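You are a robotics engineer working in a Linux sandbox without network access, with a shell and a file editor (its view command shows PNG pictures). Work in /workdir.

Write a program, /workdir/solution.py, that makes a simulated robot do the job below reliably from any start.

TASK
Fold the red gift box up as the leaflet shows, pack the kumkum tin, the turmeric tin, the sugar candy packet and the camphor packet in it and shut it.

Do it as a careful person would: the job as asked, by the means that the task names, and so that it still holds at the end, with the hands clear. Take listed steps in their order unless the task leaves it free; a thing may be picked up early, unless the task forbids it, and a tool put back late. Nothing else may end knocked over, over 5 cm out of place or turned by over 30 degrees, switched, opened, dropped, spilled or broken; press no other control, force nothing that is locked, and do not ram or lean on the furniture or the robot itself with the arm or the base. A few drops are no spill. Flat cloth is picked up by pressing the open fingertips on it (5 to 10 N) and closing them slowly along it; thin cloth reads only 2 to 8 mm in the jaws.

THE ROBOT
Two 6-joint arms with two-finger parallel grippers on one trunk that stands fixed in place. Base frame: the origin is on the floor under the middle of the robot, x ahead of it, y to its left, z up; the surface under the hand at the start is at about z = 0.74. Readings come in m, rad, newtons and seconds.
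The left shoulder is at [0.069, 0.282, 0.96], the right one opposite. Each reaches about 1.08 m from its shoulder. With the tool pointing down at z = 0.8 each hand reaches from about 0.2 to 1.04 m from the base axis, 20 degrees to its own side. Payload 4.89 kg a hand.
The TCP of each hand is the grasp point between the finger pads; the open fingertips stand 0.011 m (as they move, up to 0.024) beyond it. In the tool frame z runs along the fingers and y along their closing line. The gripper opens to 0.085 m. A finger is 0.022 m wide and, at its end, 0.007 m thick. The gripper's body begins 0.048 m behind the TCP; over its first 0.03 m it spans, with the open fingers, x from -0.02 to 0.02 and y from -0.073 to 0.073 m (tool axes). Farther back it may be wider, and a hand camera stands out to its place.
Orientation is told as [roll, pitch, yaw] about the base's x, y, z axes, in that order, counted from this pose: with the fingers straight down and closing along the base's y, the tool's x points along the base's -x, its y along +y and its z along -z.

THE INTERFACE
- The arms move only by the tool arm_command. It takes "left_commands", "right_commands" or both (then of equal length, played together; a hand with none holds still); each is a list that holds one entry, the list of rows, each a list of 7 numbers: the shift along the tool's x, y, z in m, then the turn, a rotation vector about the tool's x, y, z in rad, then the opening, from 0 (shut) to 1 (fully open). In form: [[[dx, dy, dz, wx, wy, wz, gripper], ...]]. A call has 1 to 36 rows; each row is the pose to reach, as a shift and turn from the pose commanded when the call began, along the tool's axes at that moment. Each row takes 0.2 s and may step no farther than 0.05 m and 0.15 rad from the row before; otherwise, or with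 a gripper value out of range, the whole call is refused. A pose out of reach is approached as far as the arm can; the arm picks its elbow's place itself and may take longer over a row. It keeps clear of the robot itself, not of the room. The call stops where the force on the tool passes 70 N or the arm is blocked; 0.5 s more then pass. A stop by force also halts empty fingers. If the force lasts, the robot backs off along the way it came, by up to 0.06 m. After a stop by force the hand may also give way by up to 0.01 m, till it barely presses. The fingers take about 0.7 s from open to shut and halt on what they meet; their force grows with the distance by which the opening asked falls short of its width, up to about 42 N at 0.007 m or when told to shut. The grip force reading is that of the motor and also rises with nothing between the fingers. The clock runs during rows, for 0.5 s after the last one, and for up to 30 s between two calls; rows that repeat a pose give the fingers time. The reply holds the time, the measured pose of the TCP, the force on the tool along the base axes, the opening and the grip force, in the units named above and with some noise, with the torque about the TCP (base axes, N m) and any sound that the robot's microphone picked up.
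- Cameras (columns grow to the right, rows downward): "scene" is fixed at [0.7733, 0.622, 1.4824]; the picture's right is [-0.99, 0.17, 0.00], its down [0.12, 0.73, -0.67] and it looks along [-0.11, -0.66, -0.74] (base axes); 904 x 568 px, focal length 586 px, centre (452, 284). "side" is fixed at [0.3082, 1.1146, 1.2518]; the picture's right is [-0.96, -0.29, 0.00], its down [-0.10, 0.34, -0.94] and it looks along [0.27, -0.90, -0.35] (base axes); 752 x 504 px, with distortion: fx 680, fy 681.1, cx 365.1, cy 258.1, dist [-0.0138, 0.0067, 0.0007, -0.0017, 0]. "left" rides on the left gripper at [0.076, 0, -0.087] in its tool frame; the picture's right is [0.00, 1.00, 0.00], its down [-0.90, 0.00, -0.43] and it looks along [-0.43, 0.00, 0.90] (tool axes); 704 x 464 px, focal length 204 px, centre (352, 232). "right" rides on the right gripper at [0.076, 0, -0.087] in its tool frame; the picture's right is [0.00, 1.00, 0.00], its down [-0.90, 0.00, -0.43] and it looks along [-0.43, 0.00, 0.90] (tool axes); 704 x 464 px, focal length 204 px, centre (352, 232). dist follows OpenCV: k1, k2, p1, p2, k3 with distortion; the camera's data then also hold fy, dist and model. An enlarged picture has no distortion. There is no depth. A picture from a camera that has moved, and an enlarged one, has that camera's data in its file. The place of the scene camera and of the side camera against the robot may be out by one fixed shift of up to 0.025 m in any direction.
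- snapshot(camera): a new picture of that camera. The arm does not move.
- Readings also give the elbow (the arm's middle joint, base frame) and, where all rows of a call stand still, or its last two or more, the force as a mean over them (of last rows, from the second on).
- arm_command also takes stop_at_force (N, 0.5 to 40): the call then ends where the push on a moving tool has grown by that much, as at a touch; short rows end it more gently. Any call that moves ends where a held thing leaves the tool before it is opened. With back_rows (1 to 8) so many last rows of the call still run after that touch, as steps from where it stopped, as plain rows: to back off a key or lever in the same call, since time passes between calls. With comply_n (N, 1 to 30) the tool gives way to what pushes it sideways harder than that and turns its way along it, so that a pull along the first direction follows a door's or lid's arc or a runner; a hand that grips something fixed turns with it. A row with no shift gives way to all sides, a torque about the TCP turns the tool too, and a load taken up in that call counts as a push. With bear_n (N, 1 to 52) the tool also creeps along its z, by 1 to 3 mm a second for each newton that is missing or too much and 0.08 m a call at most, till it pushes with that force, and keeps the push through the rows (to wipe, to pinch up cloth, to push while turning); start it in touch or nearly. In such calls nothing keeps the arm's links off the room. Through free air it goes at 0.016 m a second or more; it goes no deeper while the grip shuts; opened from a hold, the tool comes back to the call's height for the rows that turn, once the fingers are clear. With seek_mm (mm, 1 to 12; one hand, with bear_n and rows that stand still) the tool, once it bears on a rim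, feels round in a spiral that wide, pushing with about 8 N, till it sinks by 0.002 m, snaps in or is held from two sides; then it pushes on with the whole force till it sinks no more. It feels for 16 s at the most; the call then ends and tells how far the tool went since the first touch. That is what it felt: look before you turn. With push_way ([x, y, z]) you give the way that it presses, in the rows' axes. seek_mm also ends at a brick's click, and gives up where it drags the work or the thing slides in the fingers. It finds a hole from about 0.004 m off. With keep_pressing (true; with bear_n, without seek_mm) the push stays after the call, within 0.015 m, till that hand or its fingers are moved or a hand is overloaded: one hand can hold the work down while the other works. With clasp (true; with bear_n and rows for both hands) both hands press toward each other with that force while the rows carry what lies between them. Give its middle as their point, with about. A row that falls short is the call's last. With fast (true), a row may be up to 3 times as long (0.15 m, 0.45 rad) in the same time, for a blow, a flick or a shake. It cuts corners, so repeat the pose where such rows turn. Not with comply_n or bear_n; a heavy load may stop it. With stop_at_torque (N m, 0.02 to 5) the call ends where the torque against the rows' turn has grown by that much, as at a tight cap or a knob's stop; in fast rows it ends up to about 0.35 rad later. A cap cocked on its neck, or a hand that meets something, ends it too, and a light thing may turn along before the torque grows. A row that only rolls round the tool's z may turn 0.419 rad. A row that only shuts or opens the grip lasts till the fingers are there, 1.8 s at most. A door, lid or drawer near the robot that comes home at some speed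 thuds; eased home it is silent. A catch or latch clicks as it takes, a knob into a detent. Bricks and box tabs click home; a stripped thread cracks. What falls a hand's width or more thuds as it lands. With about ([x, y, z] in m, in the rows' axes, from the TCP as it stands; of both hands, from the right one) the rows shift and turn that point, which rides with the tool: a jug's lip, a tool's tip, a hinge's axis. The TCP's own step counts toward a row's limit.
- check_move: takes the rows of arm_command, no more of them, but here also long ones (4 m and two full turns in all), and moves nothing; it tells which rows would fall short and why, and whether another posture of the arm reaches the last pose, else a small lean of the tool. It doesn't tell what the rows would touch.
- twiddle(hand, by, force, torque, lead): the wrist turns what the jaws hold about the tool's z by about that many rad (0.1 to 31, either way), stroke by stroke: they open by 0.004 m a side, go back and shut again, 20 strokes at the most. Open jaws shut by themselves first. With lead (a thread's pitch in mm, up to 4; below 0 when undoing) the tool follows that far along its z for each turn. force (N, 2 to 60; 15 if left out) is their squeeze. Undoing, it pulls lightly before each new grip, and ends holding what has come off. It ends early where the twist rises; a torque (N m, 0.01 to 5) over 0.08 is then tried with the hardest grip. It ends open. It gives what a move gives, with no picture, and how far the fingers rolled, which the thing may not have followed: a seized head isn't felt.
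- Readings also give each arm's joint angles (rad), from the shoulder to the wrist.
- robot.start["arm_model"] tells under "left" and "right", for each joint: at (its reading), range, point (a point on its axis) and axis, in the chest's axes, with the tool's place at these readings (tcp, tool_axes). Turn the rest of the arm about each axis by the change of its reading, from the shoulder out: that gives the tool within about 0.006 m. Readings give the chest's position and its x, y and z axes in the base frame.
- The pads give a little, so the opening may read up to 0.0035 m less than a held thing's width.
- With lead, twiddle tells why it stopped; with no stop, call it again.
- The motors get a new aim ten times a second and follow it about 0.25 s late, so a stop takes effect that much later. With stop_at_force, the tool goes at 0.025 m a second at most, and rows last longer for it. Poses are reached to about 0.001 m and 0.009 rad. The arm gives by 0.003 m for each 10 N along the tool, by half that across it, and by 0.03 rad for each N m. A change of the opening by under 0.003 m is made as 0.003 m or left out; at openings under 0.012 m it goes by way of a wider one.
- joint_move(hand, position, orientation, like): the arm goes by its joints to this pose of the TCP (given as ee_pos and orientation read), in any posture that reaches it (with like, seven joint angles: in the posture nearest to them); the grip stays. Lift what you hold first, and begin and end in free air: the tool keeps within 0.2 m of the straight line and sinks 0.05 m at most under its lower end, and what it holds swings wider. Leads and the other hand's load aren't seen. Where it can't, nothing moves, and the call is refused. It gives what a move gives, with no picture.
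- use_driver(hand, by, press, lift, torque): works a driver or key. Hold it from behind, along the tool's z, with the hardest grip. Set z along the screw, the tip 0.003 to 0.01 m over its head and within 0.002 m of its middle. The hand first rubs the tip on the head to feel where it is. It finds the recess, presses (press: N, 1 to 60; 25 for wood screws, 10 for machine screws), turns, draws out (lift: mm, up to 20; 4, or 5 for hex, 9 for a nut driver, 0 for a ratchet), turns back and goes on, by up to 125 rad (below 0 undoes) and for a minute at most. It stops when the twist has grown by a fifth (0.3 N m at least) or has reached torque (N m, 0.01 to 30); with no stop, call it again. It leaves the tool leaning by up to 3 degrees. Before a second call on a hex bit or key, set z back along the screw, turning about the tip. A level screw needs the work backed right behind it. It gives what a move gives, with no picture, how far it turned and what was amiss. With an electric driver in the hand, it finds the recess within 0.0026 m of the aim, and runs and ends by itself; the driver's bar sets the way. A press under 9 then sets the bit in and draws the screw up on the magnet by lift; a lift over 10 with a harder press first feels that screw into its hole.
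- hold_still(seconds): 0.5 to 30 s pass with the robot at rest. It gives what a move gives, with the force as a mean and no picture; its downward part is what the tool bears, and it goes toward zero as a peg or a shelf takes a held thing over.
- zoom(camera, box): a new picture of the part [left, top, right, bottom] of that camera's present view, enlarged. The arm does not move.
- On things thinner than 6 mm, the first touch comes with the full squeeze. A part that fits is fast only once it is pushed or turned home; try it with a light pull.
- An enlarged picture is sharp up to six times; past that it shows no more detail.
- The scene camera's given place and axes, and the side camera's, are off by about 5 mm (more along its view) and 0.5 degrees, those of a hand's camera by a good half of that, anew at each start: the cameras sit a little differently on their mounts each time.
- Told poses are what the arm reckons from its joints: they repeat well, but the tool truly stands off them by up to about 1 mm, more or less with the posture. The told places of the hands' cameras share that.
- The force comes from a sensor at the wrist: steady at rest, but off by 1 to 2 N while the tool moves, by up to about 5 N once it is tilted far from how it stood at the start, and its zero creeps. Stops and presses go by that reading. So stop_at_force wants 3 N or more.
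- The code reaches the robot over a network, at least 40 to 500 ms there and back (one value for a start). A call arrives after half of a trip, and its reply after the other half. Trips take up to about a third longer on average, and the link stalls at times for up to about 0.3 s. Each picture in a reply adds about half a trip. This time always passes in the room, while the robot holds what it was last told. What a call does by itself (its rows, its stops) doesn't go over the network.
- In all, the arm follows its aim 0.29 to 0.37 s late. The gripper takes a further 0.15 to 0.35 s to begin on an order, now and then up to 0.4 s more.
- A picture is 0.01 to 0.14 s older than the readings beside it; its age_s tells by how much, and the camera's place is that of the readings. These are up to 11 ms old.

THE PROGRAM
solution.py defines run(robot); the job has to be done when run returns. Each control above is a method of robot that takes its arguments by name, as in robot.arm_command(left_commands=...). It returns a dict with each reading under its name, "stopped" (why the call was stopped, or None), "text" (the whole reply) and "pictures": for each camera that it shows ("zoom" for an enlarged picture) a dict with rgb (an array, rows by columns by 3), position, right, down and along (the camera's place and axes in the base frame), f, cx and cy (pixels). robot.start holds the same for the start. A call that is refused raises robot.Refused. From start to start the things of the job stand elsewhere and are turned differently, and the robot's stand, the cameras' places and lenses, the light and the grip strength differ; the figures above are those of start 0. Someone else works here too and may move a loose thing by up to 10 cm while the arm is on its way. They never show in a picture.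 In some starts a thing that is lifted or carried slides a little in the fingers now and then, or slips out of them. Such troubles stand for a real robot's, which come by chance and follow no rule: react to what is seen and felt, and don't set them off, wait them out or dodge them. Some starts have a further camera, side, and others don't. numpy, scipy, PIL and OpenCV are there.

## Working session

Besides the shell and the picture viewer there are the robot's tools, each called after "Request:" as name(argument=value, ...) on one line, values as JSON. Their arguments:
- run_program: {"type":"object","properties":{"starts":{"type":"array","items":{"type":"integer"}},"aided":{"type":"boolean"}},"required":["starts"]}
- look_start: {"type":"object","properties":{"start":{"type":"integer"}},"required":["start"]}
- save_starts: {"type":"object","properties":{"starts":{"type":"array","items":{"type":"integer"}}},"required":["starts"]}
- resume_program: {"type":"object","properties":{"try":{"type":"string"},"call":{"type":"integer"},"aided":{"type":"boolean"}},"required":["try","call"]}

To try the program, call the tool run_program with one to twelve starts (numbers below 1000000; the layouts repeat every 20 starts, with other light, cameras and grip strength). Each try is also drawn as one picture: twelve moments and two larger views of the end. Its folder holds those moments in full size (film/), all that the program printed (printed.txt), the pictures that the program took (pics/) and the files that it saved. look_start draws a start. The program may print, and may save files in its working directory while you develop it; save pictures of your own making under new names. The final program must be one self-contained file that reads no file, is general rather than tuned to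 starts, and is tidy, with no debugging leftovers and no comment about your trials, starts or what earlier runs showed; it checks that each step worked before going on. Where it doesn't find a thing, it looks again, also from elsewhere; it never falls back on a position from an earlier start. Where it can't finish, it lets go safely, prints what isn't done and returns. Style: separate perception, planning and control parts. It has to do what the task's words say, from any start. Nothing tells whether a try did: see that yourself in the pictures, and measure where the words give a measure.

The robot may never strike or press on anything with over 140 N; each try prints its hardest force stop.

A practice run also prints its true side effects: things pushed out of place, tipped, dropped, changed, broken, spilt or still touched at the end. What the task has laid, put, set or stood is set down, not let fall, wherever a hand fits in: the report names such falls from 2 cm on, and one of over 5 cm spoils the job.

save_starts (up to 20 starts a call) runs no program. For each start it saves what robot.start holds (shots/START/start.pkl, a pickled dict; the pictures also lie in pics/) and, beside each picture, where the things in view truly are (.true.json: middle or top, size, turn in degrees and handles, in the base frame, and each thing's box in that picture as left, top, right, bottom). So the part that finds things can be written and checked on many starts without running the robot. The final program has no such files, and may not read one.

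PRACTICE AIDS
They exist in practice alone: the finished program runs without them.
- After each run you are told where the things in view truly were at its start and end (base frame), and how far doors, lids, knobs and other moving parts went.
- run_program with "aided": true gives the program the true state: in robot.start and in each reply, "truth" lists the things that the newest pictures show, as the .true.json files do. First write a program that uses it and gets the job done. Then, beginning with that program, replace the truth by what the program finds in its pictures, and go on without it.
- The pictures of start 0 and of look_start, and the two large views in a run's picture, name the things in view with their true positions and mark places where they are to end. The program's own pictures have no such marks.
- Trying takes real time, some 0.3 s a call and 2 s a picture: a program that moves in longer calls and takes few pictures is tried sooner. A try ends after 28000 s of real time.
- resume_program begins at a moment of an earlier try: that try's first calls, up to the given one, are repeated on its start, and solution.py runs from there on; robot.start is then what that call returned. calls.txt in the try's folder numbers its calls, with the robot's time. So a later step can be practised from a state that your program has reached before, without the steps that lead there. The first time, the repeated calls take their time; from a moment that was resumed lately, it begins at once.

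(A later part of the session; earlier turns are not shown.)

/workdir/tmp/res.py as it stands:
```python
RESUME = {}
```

```bash
cd /workdir; cat dev/see.py
```

```text
# ---------------------------------------------------------------- the things

CARD = 3.0
HALF_X, HALF_Y, WALL = 93.3, 56.3, 55.3
LID, FLAP, SIDE = 109.4, 49.0, 115.2


def both_halves(*corners):
    return [*corners, *[(-x, y) for x, y in reversed(corners)]]


def blank_panels():
    """name: (parent, a point on the crease, its axis, outline), as they lie in the flat blank."""
    panels = {
        "floor": (None, (0, 0), (1, 0), both_halves((93.3, -56.3), (93.3, 56.3))),
        "front": ("floor", (0, -56.3), (-1, 0), both_halves((9, -111.3), (90, -111.3), (90, -56.3))),
        "back": ("floor", (0, 56.3), (1, 0), both_halves((90, 56.3), (90, 111.6))),
        "lid": ("back", (0, 111.6), (1, 0), both_halves((82, 111.6), (82, 221))),
        "flap": ("lid", (0, 221), (1, 0), both_halves((77.5, 221), (77.5, 250), (72, 264), (57, 270))),
    }
    ear = [(90, 58.8), (138, 58.8), (138, 94.3), (117, 107.8), (90, 109.8)]
    wing = [(82, 114), (92, 117), (102, 124), (115, 140), (128, 162), (128, 198), (82, 214)]
    for side, s in (("right", 1), ("left", -1)):
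        for name, parent, outline in (
                ("front ear", "front", [(x, -y) for x, y in ear]), ("back ear", "back", ear), ("wing", "lid", wing),
                ("outer", "floor", [(93.3, -57), (148.3, -57), (148.3, 57), (93.3, 57)]),
                ("top", f"{side} outer", [(148.3, -53.5), (155.2, -53.5), (155.2, 53.5), (148.3, 53.5)]),
                ("inner", f"{side} top", [(155.2, -53.5), (208.5, -51), (208.5, 51), (155.2, 53.5)])):
            panels[f"{side} {name}"] = (parent, (s * outline[0][0], 0), (0, -s), [(s * x, y) for x, y in outline])
    return panels


PANELS = blank_panels()


def box_faces(state, eye=None):
    """The panels' outlines in the base frame; state holds x, y, yaw and the creases' angles.
    With eye, each is the face of the card that is seen from there."""
    poses, faces = {None: (spin(0, 0, state["yaw"]), np.array([state["x"], state["y"], TABLE + CARD / 2]))}, {}
    for name, (parent, point, axis, outline) in PANELS.items():
        axes, origin = poses[parent]
        fold, point = spin(*(state.get(name, 0.0) * np.array([*axis, 0]))), np.array([*point, 0])
        axes, origin = poses[name] = axes @ fold, origin + axes @ (point - fold @ point)
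        faces[name] = np.array(outline) @ axes[:, :2].T + origin
        if eye is not None:
            faces[name] += axes[:, 2] * np.sign((eye - origin) @ axes[:, 2]) * CARD / 2
    return faces


class Item(NamedTuple):
    name: str
    colour: str
    length: float
    width: float
    height: float

    @property
    def round(self):
        return self.length == self.width

    def faces(self, state, eye=None):
        rim = np.array([(cos(a), sin(a)) for a in range(0, 360, 15)] if self.round else
                       [(1, 1), (-1, 1), (-1, -1), (1, -1)]) * [self.length / 2, self.width / 2]
        rim = rim @ turn2(state["yaw"]).T + [state["x"], state["y"]]
        foot, top = (np.c_[rim, np.full(len(rim), TABLE + state.get("z", 0.0) + z)] for z in (0, self.height))
        faces = {i: np.array([foot[i - 1], foot[i], top[i], top[i - 1]]) for i in range(len(rim))}
        return {"top": top, **faces}


SUGAR = Item("sugar candy packet", "white", 75, 48, 24)
CAMPHOR = Item("camphor packet", "green", 52, 38, 22)
KUMKUM = Item("kumkum tin", "red", 43, 43, 24)
TURMERIC = Item("turmeric tin", "yellow", 43, 43, 24)
ITEMS = (SUGAR, CAMPHOR, KUMKUM, TURMERIC)


# ---------------------------------------------------------------- perception

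MOUNT = ("right", "down", "along", "pitch", "pan", "roll")
GRID = 3.0
GRID_X, GRID_Y = np.arange(120, 1200, GRID), np.arange(-690, 750, GRID)


class View:
    """A picture of a hand's camera, sorted into colours."""

    def __init__(self, hand, picture):
        self.hand = hand
        self.place = 1000 * np.array(picture["position"])
        self.axes = np.array([picture["right"], picture["down"], picture["along"]])
        self.f, self.centre = picture["f"], np.array([picture["cx"], picture["cy"]]) - 0.5
        r, g, b = cv2.split(cv2.GaussianBlur(picture["rgb"].astype(np.float32), (0, 0), 0.7))
        self.shape = r.shape
        warm = (r - b > 0.25 * r) & (g - b > 0.25 * (r - b)) & (g - b < 0.5 * (r - b))
        light = np.median(r[warm]) if warm.any() else 130.0
        pale = (b - 0.62 * r) / (r + 10)
        self.colours = {name: np.clip(5 * score, -1, 1) for name, score in {
            "red": (0.67 * r - 2 * g + b - 3) / (r + 10),
            "yellow": np.minimum(g - 0.55 * r - 0.45 * b - 2, r - 0.95 * g) * 2 / (r + 10),
            "green": (g - 0.98 * r - 2) / (g + 10),
            "white": np.minimum(pale, (b - 0.7 * light) / light),
            "wood": np.minimum.reduce([-pale + 0.12, (2 * g - b - 0.67 * r) / (r + 10),
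                                       (0.55 * r + 0.45 * b - g) * 2 / (r + 10)]),
        }.items()}
        dark = (np.maximum(r, g) < 0.62 * light) & (np.abs(r - g) < 0.16 * r + 2) & (b > 0.55 * r)
        dark = cv2.morphologyEx(dark.astype(np.uint8), cv2.MORPH_OPEN, np.ones((7, 7)))
        self.hidden = cv2.dilate(dark, np.ones((9, 9))).astype(np.float32)

    def project(self, points, state):
        """Pixels of base points; state holds how the camera sits off its told place."""
        mount = [state.get((self.hand, part), 0.0) for part in MOUNT]
        seen = ((points - self.place) @ self.axes.T - mount[:3]) @ spin(*mount[3:])
        return self.centre + self.f * seen[..., :2] / np.maximum(seen[..., 2:], 1.0)

    def sample(self, image, pixels, outside):
        return cv2.remap(image, pixels.astype(np.float32), None, cv2.INTER_LINEAR, borderValue=outside)


def top_view(views, mounts, colour, height):
    """How much each grid cell at that height has the colour: 1 to -1, and 0 where it isn't seen."""
    cells = np.stack(np.broadcast_arrays(GRID_X[:, None], GRID_Y, TABLE + height), -1)
    total, count = 0, 0
    for view in views:
        pixels = view.project(cells, mounts)
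        seen = 1 - view.sample(view.hidden, pixels, 1)
        total, count = total + seen * view.sample(view.colours[colour], pixels, 0), count + seen
    return total / np.maximum(count, 1)


def search(chart, faces, turns, margin):
    """The place and turn at which the faces best cover the chart's colour, with none around them."""
    best = (-2.0, None)
    for yaw in turns:
        outlines = [face[:, 1::-1] / GRID for face in faces({"x": 0, "y": 0, "yaw": yaw}).values()]
        half = int(max(np.abs(outline).max() for outline in outlines) + margin / GRID + 2)
        inside = np.zeros((2 * half + 1,) * 2, np.uint8)
        for outline in outlines:
            cv2.fillPoly(inside, [np.int32((outline + half) * 16)], 1, shift=4)
        around = (cv2.distanceTransform(1 - inside, cv2.DIST_L2, 3) <= margin / GRID) & (inside == 0)
        match = cv2.filter2D(chart, -1, np.float32(inside / inside.sum() - around / around.sum()) / 2,
                             borderType=cv2.BORDER_CONSTANT)
        i, j = np.unravel_index(match.argmax(), match.shape)
        if match[i, j] > best[0]:
            best = (float(match[i, j]), {"x": GRID_X[i], "y": GRID_Y[j], "yaw": float(yaw)})
    return best


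class Outline:
    """Points on the border of a model as one view shows it, and where the colour really ends there."""

    def __init__(self, view, faces, state, colour, span):
        self.view, self.faces = view, faces
        shapes = faces(state, view.place)
        mask = np.zeros(view.shape, np.float32)
        first, second, share, names, offset = [], [], [], [], 0
        for name, shape in shapes.items():
            pixels = view.project(shape, state)
            cv2.fillPoly(mask, [np.int32(np.clip(pixels, -3e4, 3e4) * 16)], 1, shift=4)
            for i in range(len(shape)):
                n = int(np.clip(np.linalg.norm(pixels[i] - pixels[i - 1]) / 3, 1, 40))
                first += [offset + i] * n
                second += [offset + (i - 1) % len(shape)] * n
                share += list((np.arange(n) + 0.5) / n)
                names += [name] * n
            offset += len(shape)
        self.first, self.second, self.share = np.array(first), np.array(second), np.array(share)[:, None]
        corners = view.project(np.vstack(list(shapes.values())), state)
        normal = (corners[self.first] - corners[self.second])[:, ::-1] * [1, -1]
        normal /= np.linalg.norm(normal, axis=1, keepdims=True) + 1e-9
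        pixels = self.pixels(state)

        def across(image, steps, outside=0):
            return view.sample(image, pixels[:, None] + normal[:, None] * np.array(steps)[:, None], outside)

        normal *= np.sign(across(mask, [-2.0]) - across(mask, [2.0]))
        steps = np.arange(-span, span + 0.1, 0.5)
        border = (across(mask, [1.5, 2.5, 4.0]).max(1) < 0.5) & (across(mask, [-1.5, -3.0]).min(1) > 0.5)
        keep = border & (across(view.hidden, steps, 1).max(1) < 0.5)
        profile = across(view.colours[colour], steps)
        last = np.cumsum(profile, 1).argmax(1).clip(0, len(steps) - 2)
        before, after = (profile[np.arange(len(last)), last + i] for i in (0, 1))
        self.found = ((before > 0) & (after <= 0))[keep]
        edge = steps[last] + 0.5 * before / np.maximum(before - after, 1e-6)
        self.edge, self.normal = (pixels + normal * edge[:, None])[keep], normal[keep]
        self.first, self.second, self.share = self.first[keep], self.second[keep], self.share[keep]
        self.names = np.array(names, object)[keep]

    def pixels(self, state):
        corners = np.vstack(list(self.faces(state, self.view.place).values()))
        return self.view.project(corners[self.first] * self.share + corners[self.second] * (1 - self.share), state)

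    def misses(self, state):
        miss = ((self.pixels(state) - self.edge) * self.normal).sum(1) + state.get("blur", 0.0)
        return np.where(self.found, miss, 99.0)


def fit(views, faces, colour, guess, spread, spans=(14, 9, 5, 4)):
    """Adjusts the entries of guess that spread names till the model's border lies on the colour's.
    Returns the state, and for each face whether its border points were met."""
    spread = {**spread, "blur": 0.5}
    names, scale = list(spread), np.array(list(spread.values()), float)
    start = np.array([guess.get(name, 0.0) for name in names])
    values = start.copy()

    def state(values):
        return {**guess, **dict(zip(names, values))}

    def misses(values):
        return np.concatenate([outline.misses(state(values)) for outline in outlines])

    for span in spans:
        outlines = [Outline(view, faces, state(values), colour, span) for view in views]
        miss, origin = misses(values), values
        slope = np.array([(misses(values + 0.02 * step) - miss) / 0.02 for step in np.diag(scale)]).T
        for _ in range(6):
            weight = 0.3 / (1 + ((miss + slope @ ((values - origin) / scale)) / (span / 5)) ** 2)
            values = origin - scale * np.linalg.solve((slope.T * weight) @ slope + np.eye(len(scale)),
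                                                      (slope.T * weight) @ miss + (origin - start) / scale)
    result = state(values)
    del result["blur"]
    return result, Support(np.concatenate([outline.names for outline in outlines]), np.abs(misses(values)) < 1.5)


class Support(NamedTuple):
    names: np.ndarray
    met: np.ndarray

    def share(self, *faces):
        """The part of the faces' visible border (of all, if none is named) that the picture bears out."""
        met = self.met[[name in faces for name in self.names]] if faces and len(self.met) else self.met
        return met.sum() / max(len(met), 8)
```

```bash
cd /workdir; cat dev/mk.sh dev/dbg.py
```

```text
#!/bin/bash
# R=try:call dev/mk.sh files...
cd /workdir; python3 - "$R" > tmp/res.py <<'PY'
import sys, json, glob, os
r = sys.argv[1]; o = {}
if r:
    t, n = r.split(':'); n = int(n); o['n'] = n
    f = glob.glob(f'runs/{t}*/**/keys.json', recursive=True)
    if f:
        L = {int(k): v for k, v in json.load(open(f[0])).items()}; c = [k for k in L if k <= n]
        if c: o['keys'] = L[max(c)]
print('RESUME =', o)
PY
cat tmp/res.py "$@" > solution.py; python3 -m py_compile solution.py; cut -c1-60 tmp/res.py

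np.set_printoptions(precision=1, suppress=True, linewidth=170)
SHORT = {'front wall': 'f', 'back wall': 'b', 'lid': 'lid', 'tuck flap': 'tuck'}
for _s in ('left', 'right'):
    for _k, _v in {'front ear': 'fe', 'back ear': 'be', 'outer wall': 'o', 'wall top': 't', 'inner wall': 'i', 'lid wing': 'w'}.items(): SHORT[f'{_s} {_k}'] = _s[0] + _v
class Spy:
    def __init__(s, robot):
        s.r = robot; s.start = robot.start; s.Refused = robot.Refused; s.n = 0; s.truth = {}; s.ang = {}; s.shown = {}; s.note(robot.start)
    def note(s, r):
        for t in r.get('truth') or []:
            n = t['name'].replace('red gift box ', ''); s.truth[n] = t
            if n in SHORT: s.ang[SHORT[n]] = t['now']
    def __getattr__(s, name):
        def call(**k):
            r = getattr(s.r, name)(**k); s.n += 1; s.note(r); open('texts.txt', 'a').write(f'--- {s.n} {name}\n' + r.get('text', '') + '\n')
            if r.get('stopped') and 'as much as was asked' not in r['stopped']: print('STOP', s.n, r['stopped'])
            for l in r.get('text', '').split('\n'):
                if 'sound' in l.lower() or 'click' in l.lower(): print('  SOUND', s.n, l[:120])
            return r
        return call
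    def box(s):
        b = s.truth['red gift box']; return Frame(b['centre'][0] * 1000, b['centre'][1] * 1000, b['yaw'])
def say(A, tag, *hands):
    s = A.robot; b = s.box(); o = f'[{s.n}] {A.reply["time_s"]:.0f}s {tag}'
    for h in hands:
        m = A.measured(h); F = A.force(h); e = np.linalg.norm(np.array(m[:3]) - A.key[h][:3])
        o += f' {h[0]}:{np.r_[b.local(m[:2]), m.z - TABLE]} e{e:.1f}/{np.degrees(Rotation.from_matrix(m.axes().T @ A.key[h].axes()).magnitude()):.1f} F{np.r_[F[:2] @ turn2(b.yaw), F[2]]} w{A.width(h):.0f}'
    ch = {k: v for k, v in s.ang.items() if abs(v - s.shown.get(k, 0)) > .9}; s.shown.update(ch)
    t = s.truth['red gift box']; bb = (t['centre'], t['yaw'], t['tilt'])
    if bb != s.shown.get('box'): o += f' box{bb}'; s.shown['box'] = bb
    print(o, ' '.join(f'{k}={v:.0f}' for k, v in ch.items()))
import json
class DevArms(Arms):
    log = {}
    def dump(s):
        s.log[s.robot.n] = {h: [float(v) for v in k] for h, k in s.key.items()}; json.dump(s.log, open('keys.json', 'w'))
    def _play(s, *a):
        r = super()._play(*a); s.dump(); return r
    def wait(s, t):
        super().wait(t); s.dump()
def resume(robot, **w):
    A = DevArms(Spy(robot)); A.robot.n = RESUME.get('n', 0)
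    if 'keys' in RESUME:
        A.key = {h: Key(*k) for h, k in RESUME['keys'].items()}; return A
    for h in HANDS:
        A.key[h] = A.key[h].but(w=w.get(h + '_w', A.key[h].w if A.key[h].w > 3 else 0), cam=w.get(h, -180)); A.key[h] = A.measured(h)
    return A
def shot(A, cam, P=None, half=120):
    """zoomed picture round a base-frame point"""
    pic = A.robot.start['pictures'].get(cam) if cam in ('scene', 'side') else None
    if pic is None: pic = A.robot.snapshot(camera=cam)['pictures'][cam]
    if P is None: return pic
    d = np.array(P) / 1000 - pic['position']; z = d @ pic['along']; u = pic['cx'] + pic['f'] * (d @ pic['right']) / z; v = pic['cy'] + pic['f'] * (d @ pic['down']) / z
    H, W = pic['rgb'].shape[:2]; r = half / 1000 * pic['f'] / z
    return A.robot.zoom(camera=cam, box=[int(max(0, u - r)), int(max(0, v - r * H / W)), int(min(W, u + r)), int(min(H, v + r * H / W))])
def chk(A, h, k):
    o, ax = A.key[h].tcp(), A.key[h].axes()
    t = A.robot.check_move(**{h + '_commands': [[[*(ax.T @ (k.tcp() - o) / 1000).tolist(), *Rotation.from_matrix(ax.T @ k.axes()).as_rotvec().tolist(), k.w / STROKE]]]})['text']
    return '.' if 'every row is in reach' in t else t
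```

```bash
cd /workdir/dev; for f in paths.py steps.py f1.py f6.py f7.py f8.py f11.py; do echo "#### $f"; cat $f; done
```

```text
#### paths.py
def ear(f, be):
    psi = np.interp(be, [50, 140], [0, 15 + 3 * f]); r = np.interp(be, [0, 80, 120], [28, 30, 37])
    m = 1.5 + 11 * abs(cos(be - psi)) + 4 * abs(sin(be - psi)) + np.interp(be, [0, 20], [2.5, 0])
    return Key(90 + r * cos(be) + m * sin(be), f * (56.8 - r * sin(be) + m * cos(be)), 17, -90 - f * psi, 55 * cos(psi), -f * 55 * sin(psi))
HOLD_SIDE = Key(-140, -20, 3, -90, -42, -8).on_lowest_corner()
HOLD_FLOOR = Key(-48, -5, 3, -180, -10, -8).on_lowest_corner()
W = 44
def s_edge(L, dz, a, o, cam=-173, ly=0): return Key(93.3 + (L - o) * cos(a) + 1.5 * sin(a), 16, dz + (L - o) * sin(a), cam, 0, ly, W, 11, W / 2 + 5)
def s_deep(L, dz, a):
    d = np.interp(a, [16, 30, 70, 90], [24, 22, 16, 14]); lx = np.interp(a, [25, 70], [0, 22]); ly = np.interp(a, [35, 80], [-26, -6])
    y = np.interp(a, [35, 80], [-32, -44])
    return Key(93.3 + (L - 1) * cos(a) + 1.5 * sin(a) + 2.5 * (a < 60) - d * sin(min(lx, 90 - a)), y, dz + (L - 1) * sin(a) - d * cos(lx), np.interp(a, [60, 85], [-183, -180]), lx, ly, W, 11, -W / 2 - 5)
def s_turn(t, x=96, z=98):
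    c = 90 * t
    return Key(x + (11 * cos(c) + 3.5 * sin(c)) * cos(25), 2 - 6 * t, z - 4, -180 + c, 25, -6, W + 8 * t, 0, (W + 8 * t) / 2 + 3)
def s_over(psi, r=44):
    return Key(91 - r * cos(psi) - 2 * sin(psi), -4, 56.5 - r * sin(psi) + 2 * cos(psi), -90, 25, -6, 52, 0, 26 + 5)
def s_roll(psi):
    r = np.interp(psi, [0, 90], [39, 41]); phi = np.interp(psi, [0, 30, 60, 85], [25, 20, 12, 0])
    x = 86.4 - r * cos(psi) - 1.5 * sin(psi); w = (95 - x) / cos(phi)
    return Key(x, -4, 56.5 - r * sin(psi) + 1.5 * cos(psi), -90, phi, -6, w, 0, w / 2)
#### steps.py
def ears(A, b, h, top=158):
    for f in (-1, 1):
        k0 = ear(f, 0).but(y=f * 116)
        A.move({h: b.keys(k0.but(x=175, z=30), k0, k0)})
        A.move({h: b.keys(ear(f, 0), ear(f, 20))}, step=15); say(A, f'e{f} 20', h)
        A.move({h: b.keys(*[ear(f, be) for be in np.linspace(35, top, 9)])}, step=25); say(A, f'e{f}', h)
        A.wait(1)
        A.move({h: b.keys(*[ear(f, be) for be in (130, 105, 80)], ear(f, 80).but(x=175, z=30))}); say(A, 'off', h)
def square(A, b, h):
    for f in (1, -1):
        k = Key(70, f * 68, 36, -87 + f * 13, 53, 3 + f * 13)
        A.move({h: b.keys(k.but(x=175, y=f * 95), k.but(y=f * 95), k, k)}); say(A, f'sq{f}', h)
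        A.move({h: b.keys(k.but(y=f * 90), k.but(x=175, y=f * 90))}); say(A, 'off', h)
def side_up(A, b, h):
    L = 115.2; dz = 0
    A.move({h: b.keys(s_edge(L, 0, 0, -10).moved(z=80).but(w=0, lx=20), s_edge(L, 0, 0, -10).moved(z=60), s_edge(L, 0, 0, -10).moved(z=10))})
    A.move({h: b.keys(*[s_edge(L, 0, 0, -10).moved(z=-2)] * 2)}, step=6); say(A, 'touch', h)
    dz = A.measured(h).z - TABLE - .5
    A.move({h: b.keys(*[s_edge(L, dz, 0, 2.5)] * 2)}, step=4); say(A, 'in', h)
    L = b.local(A.measured(h)[:2])[0] - 93.3
    A.move({h: b.keys(s_edge(L, dz, 0, 1.7), s_edge(L, dz, 3, 1.8), s_edge(L, dz, 10, 2.2, ly=-11), s_edge(L, dz, 16, 2.8, ly=-26))}, step=10); say(A, 'A', h)
    A.move({h: b.keys(s_edge(L, dz, 16, 2.8, -178, -26), s_deep(L, dz, 16.5))}, turn=3); say(A, 'swap', h)
    A.move({h: b.keys(*[s_deep(L, dz, a) for a in range(18, 91, 6)])}, step=15); say(A, 'a90', h)
def side_roll(A, b, h):
    A.move({h: b.keys(s_turn(0))}, step=12); say(A, 't0', h)
    A.move({h: b.keys(*[s_turn(t / 6) for t in range(1, 7)])}); say(A, 't1', h)
    for lo, hi in ((-85, -55), (-45, -25), (-15, 5)):
        A.move({h: b.keys(*[s_over(p) for p in range(lo, hi + 1, 10)])}, step=10); say(A, f'over{hi}', h)
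    for lo, hi in ((0, 20), (30, 50), (60, 70), (75, 80), (85, 85), (90, 90)):
        A.move({h: b.keys(*[s_roll(p) for p in range(lo, hi + 1, 5)])}, step=10); say(A, f'roll{hi}', h)
#### f1.py
def cage(A, box, goal):
    by = wrap(goal.yaw - box.yaw); d = 1 if by > 0 else -1
    S = {'left': -1, 'right': 1}; dz = {h: 0 for h in S}
    def at(f, h, z, off=0):
        s = S[h]
        return f.key(Key(s * (138 + 1.5 + 11 + off), -s * d * (57 + 1.5 + 6 + off), z + dz[h], -90, w=0)).but(cam=f.yaw - 90)
    def at(f, h, z, off=0):
        s = S[h]
        return f.key(Key(s * (138 + 1.5 + 6 + off), -s * d * (57 + 1.5 + 11 + off), z + dz[h], -90))
    A.move({h: [at(box, h, 60, 10), at(box, h, 10, 10)] for h in S})
    A.move({h: [at(box, h, -3, 10)] * 2 for h in S}, step=5); say(A, 'touch', *HANDS)
    for h in S: dz[h] = A.measured(h).z - TABLE + .3
    fr = [Frame(*(np.array(box[:3]) + t * np.array([goal.x - box.x, goal.y - box.y, by]))) for t in np.linspace(0, 1, 7)]
    A.move({h: [at(box, h, 1, 10)] + [at(f, h, 1) for f in fr] for h in S}, step=15); say(A, 'dragged', *HANDS)
    A.move({h: [at(goal, h, 2, 8), at(goal, h, 60, 8)] for h in S}); say(A, 'up')
def front(a, phi=24):
    if a < 66: 
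        d, o = 15, 2
        y = -56.3 - 55 * cos(a) - 1.5 * sin(a) + d * sin(phi) + o * cos(phi); z = 1.5 + 55 * sin(a) - 1.5 * cos(a) - d * cos(phi) + o * sin(phi)
    else: y, z = -56.3 - 42 * cos(a) - 1.5 * sin(a), 1.5 + 42 * sin(a) - 1.5 * cos(a)
    return Key(24, y, z, -90, 10, -phi, 0, -11, -4)
def run(robot):
    A = resume(robot); spy = A.robot
    cage(A, spy.box(), Frame(425 + 76, 0, -90)); b = spy.box()
    hold = Key(-10, 15, 3, -90, -32, 12).on_lowest_corner()
    A.move({'left': b.keys(hold.moved(z=50), hold.moved(z=8)), 'right': b.keys(front(0).moved(y=-30, z=75), front(0).moved(y=-20, z=-5))})
    A.move({'left': b.keys(hold.moved(z=-10), hold.moved(z=-10)), 'right': b.keys(front(0).moved(y=-4, z=-5))}, step=8); say(A, 'hold', *HANDS)
    for lo, hi in ((0, 20), (30, 90), (100, 130), (138, 138)):
        A.move({'right': b.keys(*[front(a) for a in range(lo, hi + 1, 10)])}, step=10); say(A, f'a{hi}', *HANDS)
    A.wait(3); say(A, 'held', 'right')
    A.move({'right': b.keys(*[front(a) for a in range(130, 69, -15)], front(70).moved(y=-25), front(70).moved(y=-30, z=60))}); say(A, 'off', *HANDS)
    A.move({'left': b.keys(hold.moved(z=8), hold.moved(z=90))}); say(A, 'free')
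#### f6.py
def front(a, phi=24, r=45):
    y, z = -56.3 - r * cos(a) - 1.5 * sin(a), 1.5 + r * sin(a) - 1.5 * cos(a)
    return Key(24, y, z, -90, 10, -phi, 0, -11, -4)
def run(robot):
    A = resume(robot); spy = A.robot; b = spy.box()
    A.key = {'left': b.key(Key(-10, 15, 3, -90, -32, 12).on_lowest_corner().moved(z=-10)), 'right': b.key(front(138, r=42))}
    for a in (144, 150, 156, 162, 168):
        A.move({'right': b.keys(front(a), front(a))}, step=10); say(A, f'a{a}', *HANDS)
    A.wait(3); say(A, 'held', 'right')
    A.move({'right': b.keys(*[front(a) for a in range(140, 69, -15)], front(70).moved(y=-25), front(70).moved(y=-30, z=60))}); say(A, 'off', *HANDS)
#### f7.py
def back(a, r=45): return Key(0, 56.3 + r * cos(a) + 1.5 * sin(a), 1.5 + r * sin(a) - 1.5 * cos(a), -90, 0, 12, 60, 11, 0)
def ears(A, b, h, top=160):
    for f in (1, -1):
        k0 = ear(f, 0, W=88).but(x=120, y=f * 108)
        A.move({h: b.keys(k0.but(x=180, z=45), k0, *[ear(f, be, W=88) for be in range(10, top + 1, 15)])}, step=25); say(A, f'e{f}', h)
        A.wait(1)
        A.move({h: b.keys(*[ear(f, be, W=88) for be in range(top - 25, 79, -25)], ear(f, 80).but(x=175, z=40))}); say(A, 'off', h)
def run(robot):
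    A = resume(robot); spy = A.robot; b = spy.box()
    A.move({'left': [A.key['left'].moved(z=18), A.key['left'].moved(z=100)]})
    hold = Key(0, -20, 3, -90, -25, -12).on_lowest_corner()
    L = 213.7; dz = 0
    def edge(a, o, cam=-84, lx=0): return Key(-25, 56.3 + (L - o) * cos(a) + 1.5 * sin(a), dz + (L - o) * sin(a), cam, lx, 0, 60, 11, 35)
    def deep(a, x=38):
        d = np.interp(a, [14, 30, 70, 90], [27, 24, 16, 14])
        if a <= 90: return Key(x, 56.3 + (L - 1) * cos(a) + 1.5 * sin(a) + 2.5, dz + (L - 1) * sin(a) - d, -93, 23, 0, 60, 11, -35)
        return Key(x, 56.3 + (L - 20) * cos(a) + 2.5 * sin(a), 1.5 + (L - 20) * sin(a) - 1.5 * cos(a), -93, 23, 0, 60, 11, -35)
    A.move({'left': b.keys(hold.moved(z=80), hold.moved(z=8)), 'right': b.keys(edge(0, -8).but(y=-50, x=120, z=120), edge(0, -8).moved(z=120), edge(0, -8).moved(z=10))})
    A.move({'left': b.keys(*[hold.moved(z=-10)] * 2), 'right': b.keys(*[edge(0, -8).moved(z=-2)] * 2)}, step=6); say(A, 'hold', *HANDS)
    dz = A.measured('right').z - TABLE - .5
    A.move({'right': b.keys(*[edge(0, 2.5)] * 2)}, step=4); say(A, 'in', 'right')
    L = b.local(A.measured('right')[:2])[1] - 56.3
    A.move({'right': b.keys(edge(0, 1.7), edge(2, 1.8), edge(7, 2.0, lx=11), edge(13, 2.2, lx=23))}, step=10); say(A, 'A', 'right')
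    A.move({'right': b.keys(edge(13, 2.2, -88, 23), deep(13.5))}, turn=3); say(A, 'swap', 'right')
    A.move({'right': b.keys(*[deep(a) for a in (16, 19, 22, 26, 30, 35, 40, 46, 52, 58, 64, 70)])}, step=25); say(A, 'a70', 'right')
    A.move({'right': b.keys(*[deep(a, 30) for a in range(60, 29, -10)])}); say(A, 'back', 'right')
    hold2 = HOLD_SIDE
    A.move({'left': b.keys(hold.moved(z=10), hold.moved(z=75), hold2.moved(z=75), hold2.moved(z=8))})
    A.move({'left': b.keys(*[hold2.moved(z=-8)] * 2)}, step=6); say(A, 'hold2', 'left')
    A.move({'right': b.keys(*[deep(a, 30) for a in range(40, 131, 10)])}); say(A, 'a130', 'right')
    A.move({'right': b.keys(back(130, 120), back(130))}, step=25); say(A, 'slid', 'right')
    for a in (145, 160, 169):
        A.move({'right': b.keys(back(a), back(a))}, step=6); say(A, f'a{a}', 'right')
    A.wait(3); say(A, 'held', 'right')
    k = back(100, 50).but(ly=25)
    A.move({'right': b.keys(back(135), k, k.moved(y=50, z=10), k.moved(y=70, x=200, z=40).but(w=0, ly=0, cam=-140))}); say(A, 'off', *HANDS)
    A.move({'right': b.keys(ear(1, 0).but(x=200, y=108, z=70))})
    ears(A, b, 'right')
#### f8.py
def run(robot):
    A = resume(robot); spy = A.robot; b = spy.box(); m = b.mirrored(-1)
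    A.move({'right': b.keys(ear(1, 0).but(x=200, y=60, z=70))})
    ears(A, b, 'right')
    A.move({'right': b.keys(ear(1, 80).but(x=200, z=100), Key(150, -40, 130, -90, 20, -10)) + m.keys(HOLD_FLOOR.moved(z=110), HOLD_FLOOR.moved(z=8))})
    A.move({'right': m.keys(*[HOLD_FLOOR.moved(z=-7)] * 2)}, step=6); say(A, 'hold', 'right')
    A.move({'left': b.keys(HOLD_SIDE.moved(z=10), HOLD_SIDE.moved(x=-50, z=70)) + m.keys(ear(-1, 0).but(x=200, y=-80, z=70))})
    ears(A, m, 'left')
    square(A, m, 'left')
#### f11.py
def side_all(A, b, h):
    L = 115.2
    A.move({h: b.keys(*[s_edge(L, 0, 0, -10).moved(z=-2)] * 2)}, step=6); say(A, 'touch', h)
    dz = A.measured(h).z - TABLE - .3
    A.move({h: b.keys(*[s_edge(L, dz, 0, 2.5)] * 2)}, step=4); say(A, 'in', h)
    L = b.local(A.measured(h)[:2])[0] - 93.3
    A.move({h: b.keys(s_edge(L, dz, 0, 1.7), s_edge(L, dz, 3, 1.8), s_edge(L, dz, 10, 2.2, ly=-11), s_edge(L, dz, 16, 2.8, ly=-26))}, step=10); say(A, 'A', h)
    A.move({h: b.keys(s_edge(L, dz, 16, 2.8, -178, -26), s_deep(L, dz, 16.5))}, turn=3); say(A, 'swap', h)
    A.move({h: b.keys(*[s_deep(L, dz, a) for a in range(18, 91, 6)], *[s_turn(t / 6) for t in range(7)])}, step=15); say(A, 't1', h)
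    A.move({h: b.keys(*[s_over(p) for p in range(-80, 6, 14)], *[s_roll(p) for p in range(10, 71, 15)])}, step=15); say(A, 'roll', h)
    k = Key(90, -4, 19, -90, 0, -6, 0)
    A.move({h: b.keys(k.but(x=86), k.but(x=86), k.but(x=88), k.but(x=88), k, k, k)}); say(A, 'pinch', h)
    A.move({h: b.keys(*[k.but(w=26)] * 3, k.but(w=26, z=75), k.but(z=75), k.but(z=75), k.but(x=88, z=65))}); say(A, 'above', h)
    A.move({h: b.keys(*[k.but(x=88, z=51)] * 3)}, step=5); say(A, 'seat', h)
    A.move({h: b.keys(k.but(z=90))})
def run(robot):
    A = resume(robot); spy = A.robot; b = spy.box(); m = b.mirrored(-1)
    A.move({'right': m.keys(HOLD_FLOOR.moved(z=10), HOLD_FLOOR.moved(z=90))})
    e = s_edge(115.2, 0, 0, -10)
    A.move({'left': b.keys(HOLD_FLOOR.moved(z=100, x=-30), HOLD_FLOOR.moved(z=90), HOLD_FLOOR.moved(z=8)), 'right': b.keys(Key(150, -30, 110, 0, 10, -8), e.moved(z=90, y=-20), e.moved(z=10))})
    A.move({'left': b.keys(*[HOLD_FLOOR.moved(z=-8)] * 2)}, step=6); say(A, 'hold', *HANDS)
    side_all(A, b, 'right')
```

```bash
cd /workdir/dev; for f in p2.py f12.py f13.py p3.py f14.py f15.py g1.py ../tmp/t2.py ../tmp/t1.py ../tmp/col.py; do echo "#### $f"; cat $f; done
```

```text
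#### p2.py
HOLD_TOP = Key(-87, -18, 61, -180, -22, 0, 50, -11)
def wing(be, y0=56.3, z=102):
    psi = np.interp(be, [50, 140], [0, 20]); r = np.interp(be, [0, 80, 120], [30, 30, 35])
    m = 1.5 + 11 * abs(cos(be - psi)) + 4 * abs(sin(be - psi)) + np.interp(be, [0, 20], [2.5, 0])
    return Key(82 + r * cos(be) + m * sin(be), y0 - r * sin(be) + m * cos(be), z, -90 - psi, 55 * cos(psi), -55 * sin(psi))
def do_wing(A, b, h, top=165):
    A.move({h: b.keys(wing(0).moved(y=12))})
    for lo, hi in ((0, 20), (35, 65), (80, 110), (125, 140), (155, 155), (top, top)):
        A.move({h: b.keys(*[wing(be) for be in range(lo, hi + 1, 15 if lo else 10)], wing(hi))}, step=15); say(A, f'w{hi}', *HANDS)
    A.wait(2); say(A, 'held', h)
    A.move({h: b.keys(*[wing(be) for be in (140, 115, 90)], wing(90).but(x=150))}); say(A, 'off', h)
#### f12.py
HOLD_TOP = Key(-87, -18, 61, -180, -22, 0, 50, -11)
def wing(be, y0=56.3, z=102):
    psi = np.interp(be, [50, 140], [0, 20]); r = np.interp(be, [0, 80, 120], [30, 30, 35])
    m = 1.5 + 11 * abs(cos(be - psi)) + 4 * abs(sin(be - psi)) + np.interp(be, [0, 20], [2.5, 0])
    return Key(82 + r * cos(be) + m * sin(be), y0 - r * sin(be) + m * cos(be), z, -90 - psi, 55 * cos(psi), -55 * sin(psi))
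def do_wing(A, b, h, top=165):
    A.move({h: b.keys(wing(0).moved(y=12))})
    for lo, hi in ((0, 20), (35, 65), (80, 110), (125, 140), (155, 155), (top, top)):
        A.move({h: b.keys(*[wing(be) for be in range(lo, hi + 1, 15 if lo else 10)], wing(hi))}, step=15); say(A, f'w{hi}', *HANDS)
    A.wait(2); say(A, 'held', h)
    A.move({h: b.keys(*[wing(be) for be in (140, 115, 90)], wing(90).but(x=150))}); say(A, 'off', h)
def run(robot):
    A = resume(robot); spy = A.robot; b = spy.box(); m = b.mirrored(-1)
    A.robot.snapshot(camera='right'); say(A, 'start')
    A.move({'left': b.keys(HOLD_FLOOR.moved(z=10), HOLD_FLOOR.moved(z=90)) + m.keys(wing(0).but(x=170, y=0), wing(0).but(x=170, y=85)),
            'right': m.keys(HOLD_TOP.moved(z=30), HOLD_TOP.moved(z=6))})
    A.move({'right': m.keys(*[HOLD_TOP.moved(z=-8)] * 2)}, step=6); say(A, 'hold', 'right')
    do_wing(A, m, 'left')
    print(spy.ang)
#### f13.py
def flap(phi, sig, r, ly, ox, x=-10):
    return Key(x, 56.3 - 109.4 * cos(phi) - r * cos(sig) - 1.5 * sin(sig), 56.8 + 109.4 * sin(phi) - r * sin(sig) + 1.5 * cos(sig), -90, 0, ly, 0, ox)
def lid(A, b, h):
    A.move({h: b.keys(flap(90, -90, 34, 22, 11).moved(y=25))}); say(A, 'behind', h)
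    A.move({h: b.keys(*[flap(p, 4 - p, np.interp(p, [30, 90], [40, 34]), np.interp(p, [30, 90], [8, 22]), 11) for p in range(90, 29, -10)])}, step=30); say(A, 'A30', *HANDS)
    A.move({h: b.keys(flap(12, -8, 30, 6, -11), flap(2, 2, 33, 3, -11))}, step=15); say(A, 'A0', *HANDS)
    for ph, sg in ((1.5, 20), (3, 40), (5, 55), (10, 67), (16, 71), (22, 72), (27, 73), (31, 76), (26, 82), (21, 87), (18, 89)):
        A.move({h: b.keys(*[flap(ph, sg, 31, np.interp(sg, [0, 40, 85], [3, -8, -22]), -11)] * 2)}, step=10); say(A, f'p{ph} s{sg}', h)
    k = flap(18, 89, 31, -22, -11)
    A.move({h: b.keys(k.moved(y=-25, z=6), k.moved(y=-25, z=50))}, step=15); say(A, 'off', *HANDS)
def run(robot):
    A = resume(robot); spy = A.robot; b = spy.box(); m = b.mirrored(-1)
    H = HOLD_TOP.but(y=-8, w=70)
    A.move({'left': b.keys(H.moved(x=-40, z=40), H.moved(z=20), H.moved(z=6)), 'right': m.keys(HOLD_TOP.moved(z=10), HOLD_TOP.moved(z=40, x=-30)) + b.keys(wing(0).but(x=170, y=0))})
    A.move({'left': b.keys(*[H.moved(z=-8)] * 2), 'right': b.keys(wing(0).but(x=170, y=85))}, step=25); say(A, 'hold', 'left')
    h = 'right'
    A.move({h: b.keys(wing(0).moved(y=12), *[wing(be) for be in range(0, 166, 15)])}, step=20); say(A, 'wing', *HANDS)
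    A.wait(2)
    A.move({h: b.keys(*[wing(be) for be in (140, 115, 90)], wing(90).but(x=130), Key(130, 100, 190, -90, 20, 10))}); say(A, 'off', h)
    lid(A, b, h)
    shot(A, 'right')
    print(spy.ang)
#### p3.py
def flap(phi, tau, r, ly, ox, x=-30):
    sig = tau - phi
    return Key(x, 56.3 - 109.4 * cos(phi) - r * cos(sig) - 1.5 * sin(sig), 56.8 + 109.4 * sin(phi) - r * sin(sig) + 1.5 * cos(sig), -90, 0, ly, 0, ox)
def fork(phi, tau, r, c, gap=0, x=-25):
    front = flap(phi, tau, r, 0, 0)
    y = 56.3 - (109.4 - c) * cos(phi) + (1.5 + gap) * sin(phi); z = 56.8 + (109.4 - c) * sin(phi) + (1.5 + gap) * cos(phi)
    dy, dz = y - front.y, z - front.z
    return Key(x, y - dy / 2, z - dz / 2, 0, 0, -math.degrees(math.atan2(dz, dy)), math.hypot(dy, dz))
#### f14.py
def flap(phi, tau, r, ly, ox, x=-30):
    sig = tau - phi
    return Key(x, 56.3 - 109.4 * cos(phi) - r * cos(sig) - 1.5 * sin(sig), 56.8 + 109.4 * sin(phi) - r * sin(sig) + 1.5 * cos(sig), -90, 0, ly, 0, ox)
def run(robot):
    A = resume(robot); spy = A.robot; b = spy.box(); h = 'right'
    A.robot.snapshot(camera='right'); say(A, 'start')
    p0 = 180 - spy.ang['b'] - spy.ang['lid']; print(p0)
    k = flap(p0, 0, 49, -5, 6).moved(y=-1.5)
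    A.move({h: b.keys(k.moved(x=100, y=20, z=30), k.moved(z=20), k.moved(z=4))})
    A.move({h: b.keys(*[k.moved(z=-2.5)] * 2)}, step=3); say(A, 'touch', h)
    for ph, ta, dr, ly in ((84, 3, 3, -9), (78, 6, 4, -14), (79, 15, 6, -16), (82, 30, 4, -16), (84, 45, 2, -16), (85, 60, 0, -14), (85, 75, 0, -12), (85, 90, 0, -9)):
        A.move({h: b.keys(*[flap(ph, ta, 49 - dr, ly, 6)] * 2)}, step=8); say(A, f'p{ph} t{ta}', h)
    for ph, ta, ly in ((85, 96, -9), (78, 102, -9), (65, 104, -12), (50, 107, -15), (38, 110, -18), (28, 112, -22), (22, 112, -22), (18, 110, -22)):
        A.move({h: b.keys(*[flap(ph, ta, 32, ly, -11)] * 2)}, step=12); say(A, f'p{ph} t{ta}', h)
    k = flap(18, 110, 32, -22, -11)
    A.move({h: b.keys(k.moved(y=-25, z=3), k.moved(y=-25, z=50))}, step=15); say(A, 'off', *HANDS)
    shot(A, 'right')
    print(spy.ang)
#### f15.py
def run(robot):
    A = resume(robot); spy = A.robot; b = spy.box(); h = 'right'
    A.move({h: b.keys(*[flap(87, t, 49, -10, 6) for t in (70, 50)], flap(87, 50, 49, -10, 6).moved(z=15))}); say(A, 'off', h)
    k = fork(87, 55, 36, 3, 12); print(k)
    A.move({h: b.keys(k.moved(z=30), k.moved(z=30), k)}); say(A, 'over', h)
    for a in ((87, 80, 34, 10, 10), (82, 95, 30, 20, 2), (65, 100, 28, 28), (45, 105, 28, 33), (32, 110, 28, 35), (25, 112, 28, 35), (20, 110, 28, 35), (16, 106, 25, 35)):
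        A.move({h: b.keys(*[fork(*a)] * 2)}, step=12); say(A, f'{a[:2]} {fork(*a).ly:.0f}', h)
    k = Key(-25, -36, 84, 0, 0, -10, 42, 0, -21)
    A.move({h: b.keys(k)}); say(A, 'shift', h)
    for z in (70, 60, 54):
        A.move({h: b.keys(*[k.but(z=z)] * 2)}, step=6); say(A, f'z{z}', h)
    A.wait(3); say(A, 'held', h)
    A.move({h: b.keys(k.but(z=62), k.but(z=120))}, step=15); say(A, 'off', *HANDS)
    A.wait(3); say(A, 'later', h)
    shot(A, 'right')
    print(spy.ang)
#### g1.py
import time
def run(robot):
    t0 = time.time(); print('wall', t0 % 10000)
    A = resume(robot); spy = A.robot
    look = lambda *hs: [View(h, spy.snapshot(camera=h)['pictures'][h]) for h in hs]
    V = []
    for x, y, turn in ((580, 200, 0), (680, 300, 90)):
        A.move({h: [Key(x, s * y, TABLE + 325, -180 - s * turn, w=STROKE)] * 4 for h, s in zip(HANDS, (1, -1))}); V += look(*HANDS)
    sc, g = search(top_view(V, {}, 'red', 3), box_faces, range(0, 360, 5), 20)
    sp = {'x': 20, 'y': 20, 'yaw': 5, **{(h, p): s for h in HANDS for p, s in zip(MOUNT, (2.5,) * 3 + (.3,) * 3)}}
    st, su = fit(V, box_faces, 'red', g, sp); b = spy.box(); M = {k: v for k, v in st.items() if isinstance(k, tuple)}
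    print(f"{sc:.2f} {su.share():.2f} err {st['x'] - b.x:.1f} {st['y'] - b.y:.1f} {wrap(st['yaw'] - b.yaw):.1f}", np.array(list(M.values())))
    for pair in ((KUMKUM, SUGAR), (TURMERIC, CAMPHOR)):
        P = {h: np.array(spy.truth[i.name]['centre']) * 1000 for h, i in zip(HANDS, pair)}
        A.move({h: [Key(p[0], p[1], TABLE + 110, -180, -20, 0, STROKE).moved(x=-30)] * 4 for h, p in P.items()}); say(A, 'hover', *HANDS)
        for h in HANDS: shot(A, h, P[h], 70)
    print('wall', time.time() - t0)
#### ../tmp/t2.py
import sys,time; sys.path.insert(0,'/workdir/tmp')
from t1 import *
for n in range(20):
    th=truth(n); P={c:loadpic(f'shots/{n}/pics/000_{c}') for c in HANDS}; V=[View(c,P[c]) for c in HANDS]
    sc,g=search(top_view(V,{},'red',3),box_faces,range(0,360,5),20)
    sp={'x':20,'y':20,'yaw':5,**{(h,p):s for h in HANDS for p,s in zip(MOUNT,(2.5,)*3+(.3,)*3)}}
    st,su=fit(V,box_faces,'red',g,sp); M={k:v for k,v in st.items() if isinstance(k,tuple)}
    wood=top_view(V,M,'wood',0); white=top_view(V,M,'white',0)
    step=np.where((wood[4:]!=0)&(wood[:-4]!=0),wood[4:]-wood[:-4],np.nan); o=[]
    for lo,hi in ((-480,-250),(250,480)):
        s=np.nan_to_num(np.nanmean(step[:,(GRID_Y>lo)&(GRID_Y<hi)],1))[:170]; i=s.argmax(); w=s[i-3:i+4].clip(0); o+=[(GRID_X[i-1:i+6]@w)/w.sum(),s[i]]
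    e=o[0] if o[1]>.4 else o[2]
    side=np.nan_to_num(np.where((wood[:,4:]!=0)&(wood[:,:-4]!=0),wood[:,4:]-wood[:,:-4],0)[(GRID_X>e+30)&(GRID_X<e+400)].mean(0))[:100]
    m=cv2.morphologyEx(np.uint8((white>.0)&(GRID_X[:,None]>e+300)&(abs(GRID_Y)<450)),cv2.MORPH_CLOSE,np.ones((3,3)))
    k,lab,stt,_=cv2.connectedComponentsWithStats(m); j=1+stt[1:,4].argmax(); I,J=np.nonzero(lab==j); c=I.argmin()
    print(n,np.array(o),'right end',GRID_Y[side.argmax()+2],'leaf',GRID_X[I[c]],GRID_Y[J[c]],'depth %.0f'%(GRID_X[I[c]]-e),'box %.0f %.0f %.0f'%(st['x']-e,st['y'],wrap(st['yaw']+90)),[tuple(np.round(np.array(th[i.name]['centre'][:2])*1000-[e,0]).astype(int).tolist()) for i in ITEMS])
#### ../tmp/t1.py
import sys,time; sys.path.insert(0,'/workdir/tmp')
from col import truth, loadpic
exec(open('dev/core.py').read()+open('dev/see.py').read())
np.set_printoptions(precision=2,suppress=True,linewidth=200)
def overlay(v,rgb,faces,st,k=2):
    im=cv2.resize(rgb[...,::-1],None,fx=k,fy=k,interpolation=cv2.INTER_CUBIC)
    for f in faces(st,v.place).values(): cv2.polylines(im,[np.int32((v.project(f,st)*k+(k-1)/2)*16)],True,(255,255,0),1,cv2.LINE_AA,4)
    return im
if __name__=='__main__':
  tl=[]
  for n in range(20):
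    th=truth(n); P={c:loadpic(f'shots/{n}/pics/000_{c}') for c in HANDS}; t=time.time(); V=[View(c,P[c]) for c in HANDS]
    sc,g=search(top_view(V,{},'red',3),box_faces,range(0,360,5),20); t1=time.time()-t
    sp={'x':20,'y':20,'yaw':5,**{(h,p):s for h in HANDS for p,s in zip(MOUNT,(2.5,)*3+(.3,)*3)}}
    st,su=fit(V,box_faces,'red',g,sp); b=th['red gift box']
    o=f"{n} {sc:.2f} {su.share():.2f} err {st['x']-b['centre'][0]*1000:.1f} {st['y']-b['centre'][1]*1000:.1f} {wrap(st['yaw']-b['yaw']):.1f} t {t1:.1f} {time.time()-t:.1f}"
    M={k:v for k,v in st.items() if isinstance(k,tuple)}
    wood=top_view(V,M,'wood',0)
    for it in ITEMS:
        s2,g=search(top_view(V,M,it.colour,it.height*.8),it.faces,[0] if it.round else range(0,180,15),12)
        s,su=fit(V,it.faces,it.colour,{**M,**g},{'x':10,'y':10,'yaw':10},(6,4,3)); b=th[it.name]
        o+=f" |{it.name[:3]} {s2:.2f} {su.share():.2f} {s['x']-b['centre'][0]*1000:.1f} {s['y']-b['centre'][1]*1000:.1f} {0 if it.round else wrap(s['yaw']-b['yaw'],180):.0f}"
    print(o)
    c=np.stack([top_view(V,M,'white',0),wood,top_view(V,M,'red',0)],-1); tl.append(cv2.resize(np.uint8(127+127*c[::-1,::-1]),None,fx=.6,fy=.6,interpolation=cv2.INTER_AREA))
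  cv2.imwrite('tmp/top.png',np.vstack([np.hstack(tl[i:i+5]) for i in range(0,20,5)]))
#### ../tmp/col.py
import sys; sys.path.insert(0,'/workdir/dev')
from lib import *
def truth(n):
    th={}
    for c in ('scene','side','left','right'):
        try: th.update({t['name']:t for t in json.load(open(f'shots/{n}/pics/000_{c}.true.json'))['things']})
        except FileNotFoundError: pass
    return th
if __name__=='__main__':
  print({k:v for k,v in truth(0).items() if 'gift' not in k})
  tiles=[]
  for n in range(20):
    th=truth(n); row=[]
    for nm,c in (('kumkum tin','left'),('turmeric tin','left'),('sugar candy packet','right'),('camphor packet','right')):
        p=loadpic(f'shots/{n}/pics/000_{c}'); u,v=project(p,th[nm]['centre']); z=(th[nm]['centre']-p['position'])@p['along']; r=.07*p['f']/z
        M=np.array([[r/50,0,u-r-.5],[0,r/50,v-r-.5]]); row.append(cv2.warpAffine(p['rgb'],M,(100,100),flags=cv2.INTER_CUBIC|cv2.WARP_INVERSE_MAP))
    tiles.append(np.vstack(row))
  im=np.vstack([np.hstack(tiles[:10]),np.hstack(tiles[10:])]); 
  L=np.log(im.astype(np.float32)+8); a=L[...,0]-L[...,1]; b=L[...,1]-L[...,2]
  cv2.imwrite('tmp/it.png',cv2.resize(im[...,::-1],None,fx=1.4,fy=1.4))
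```

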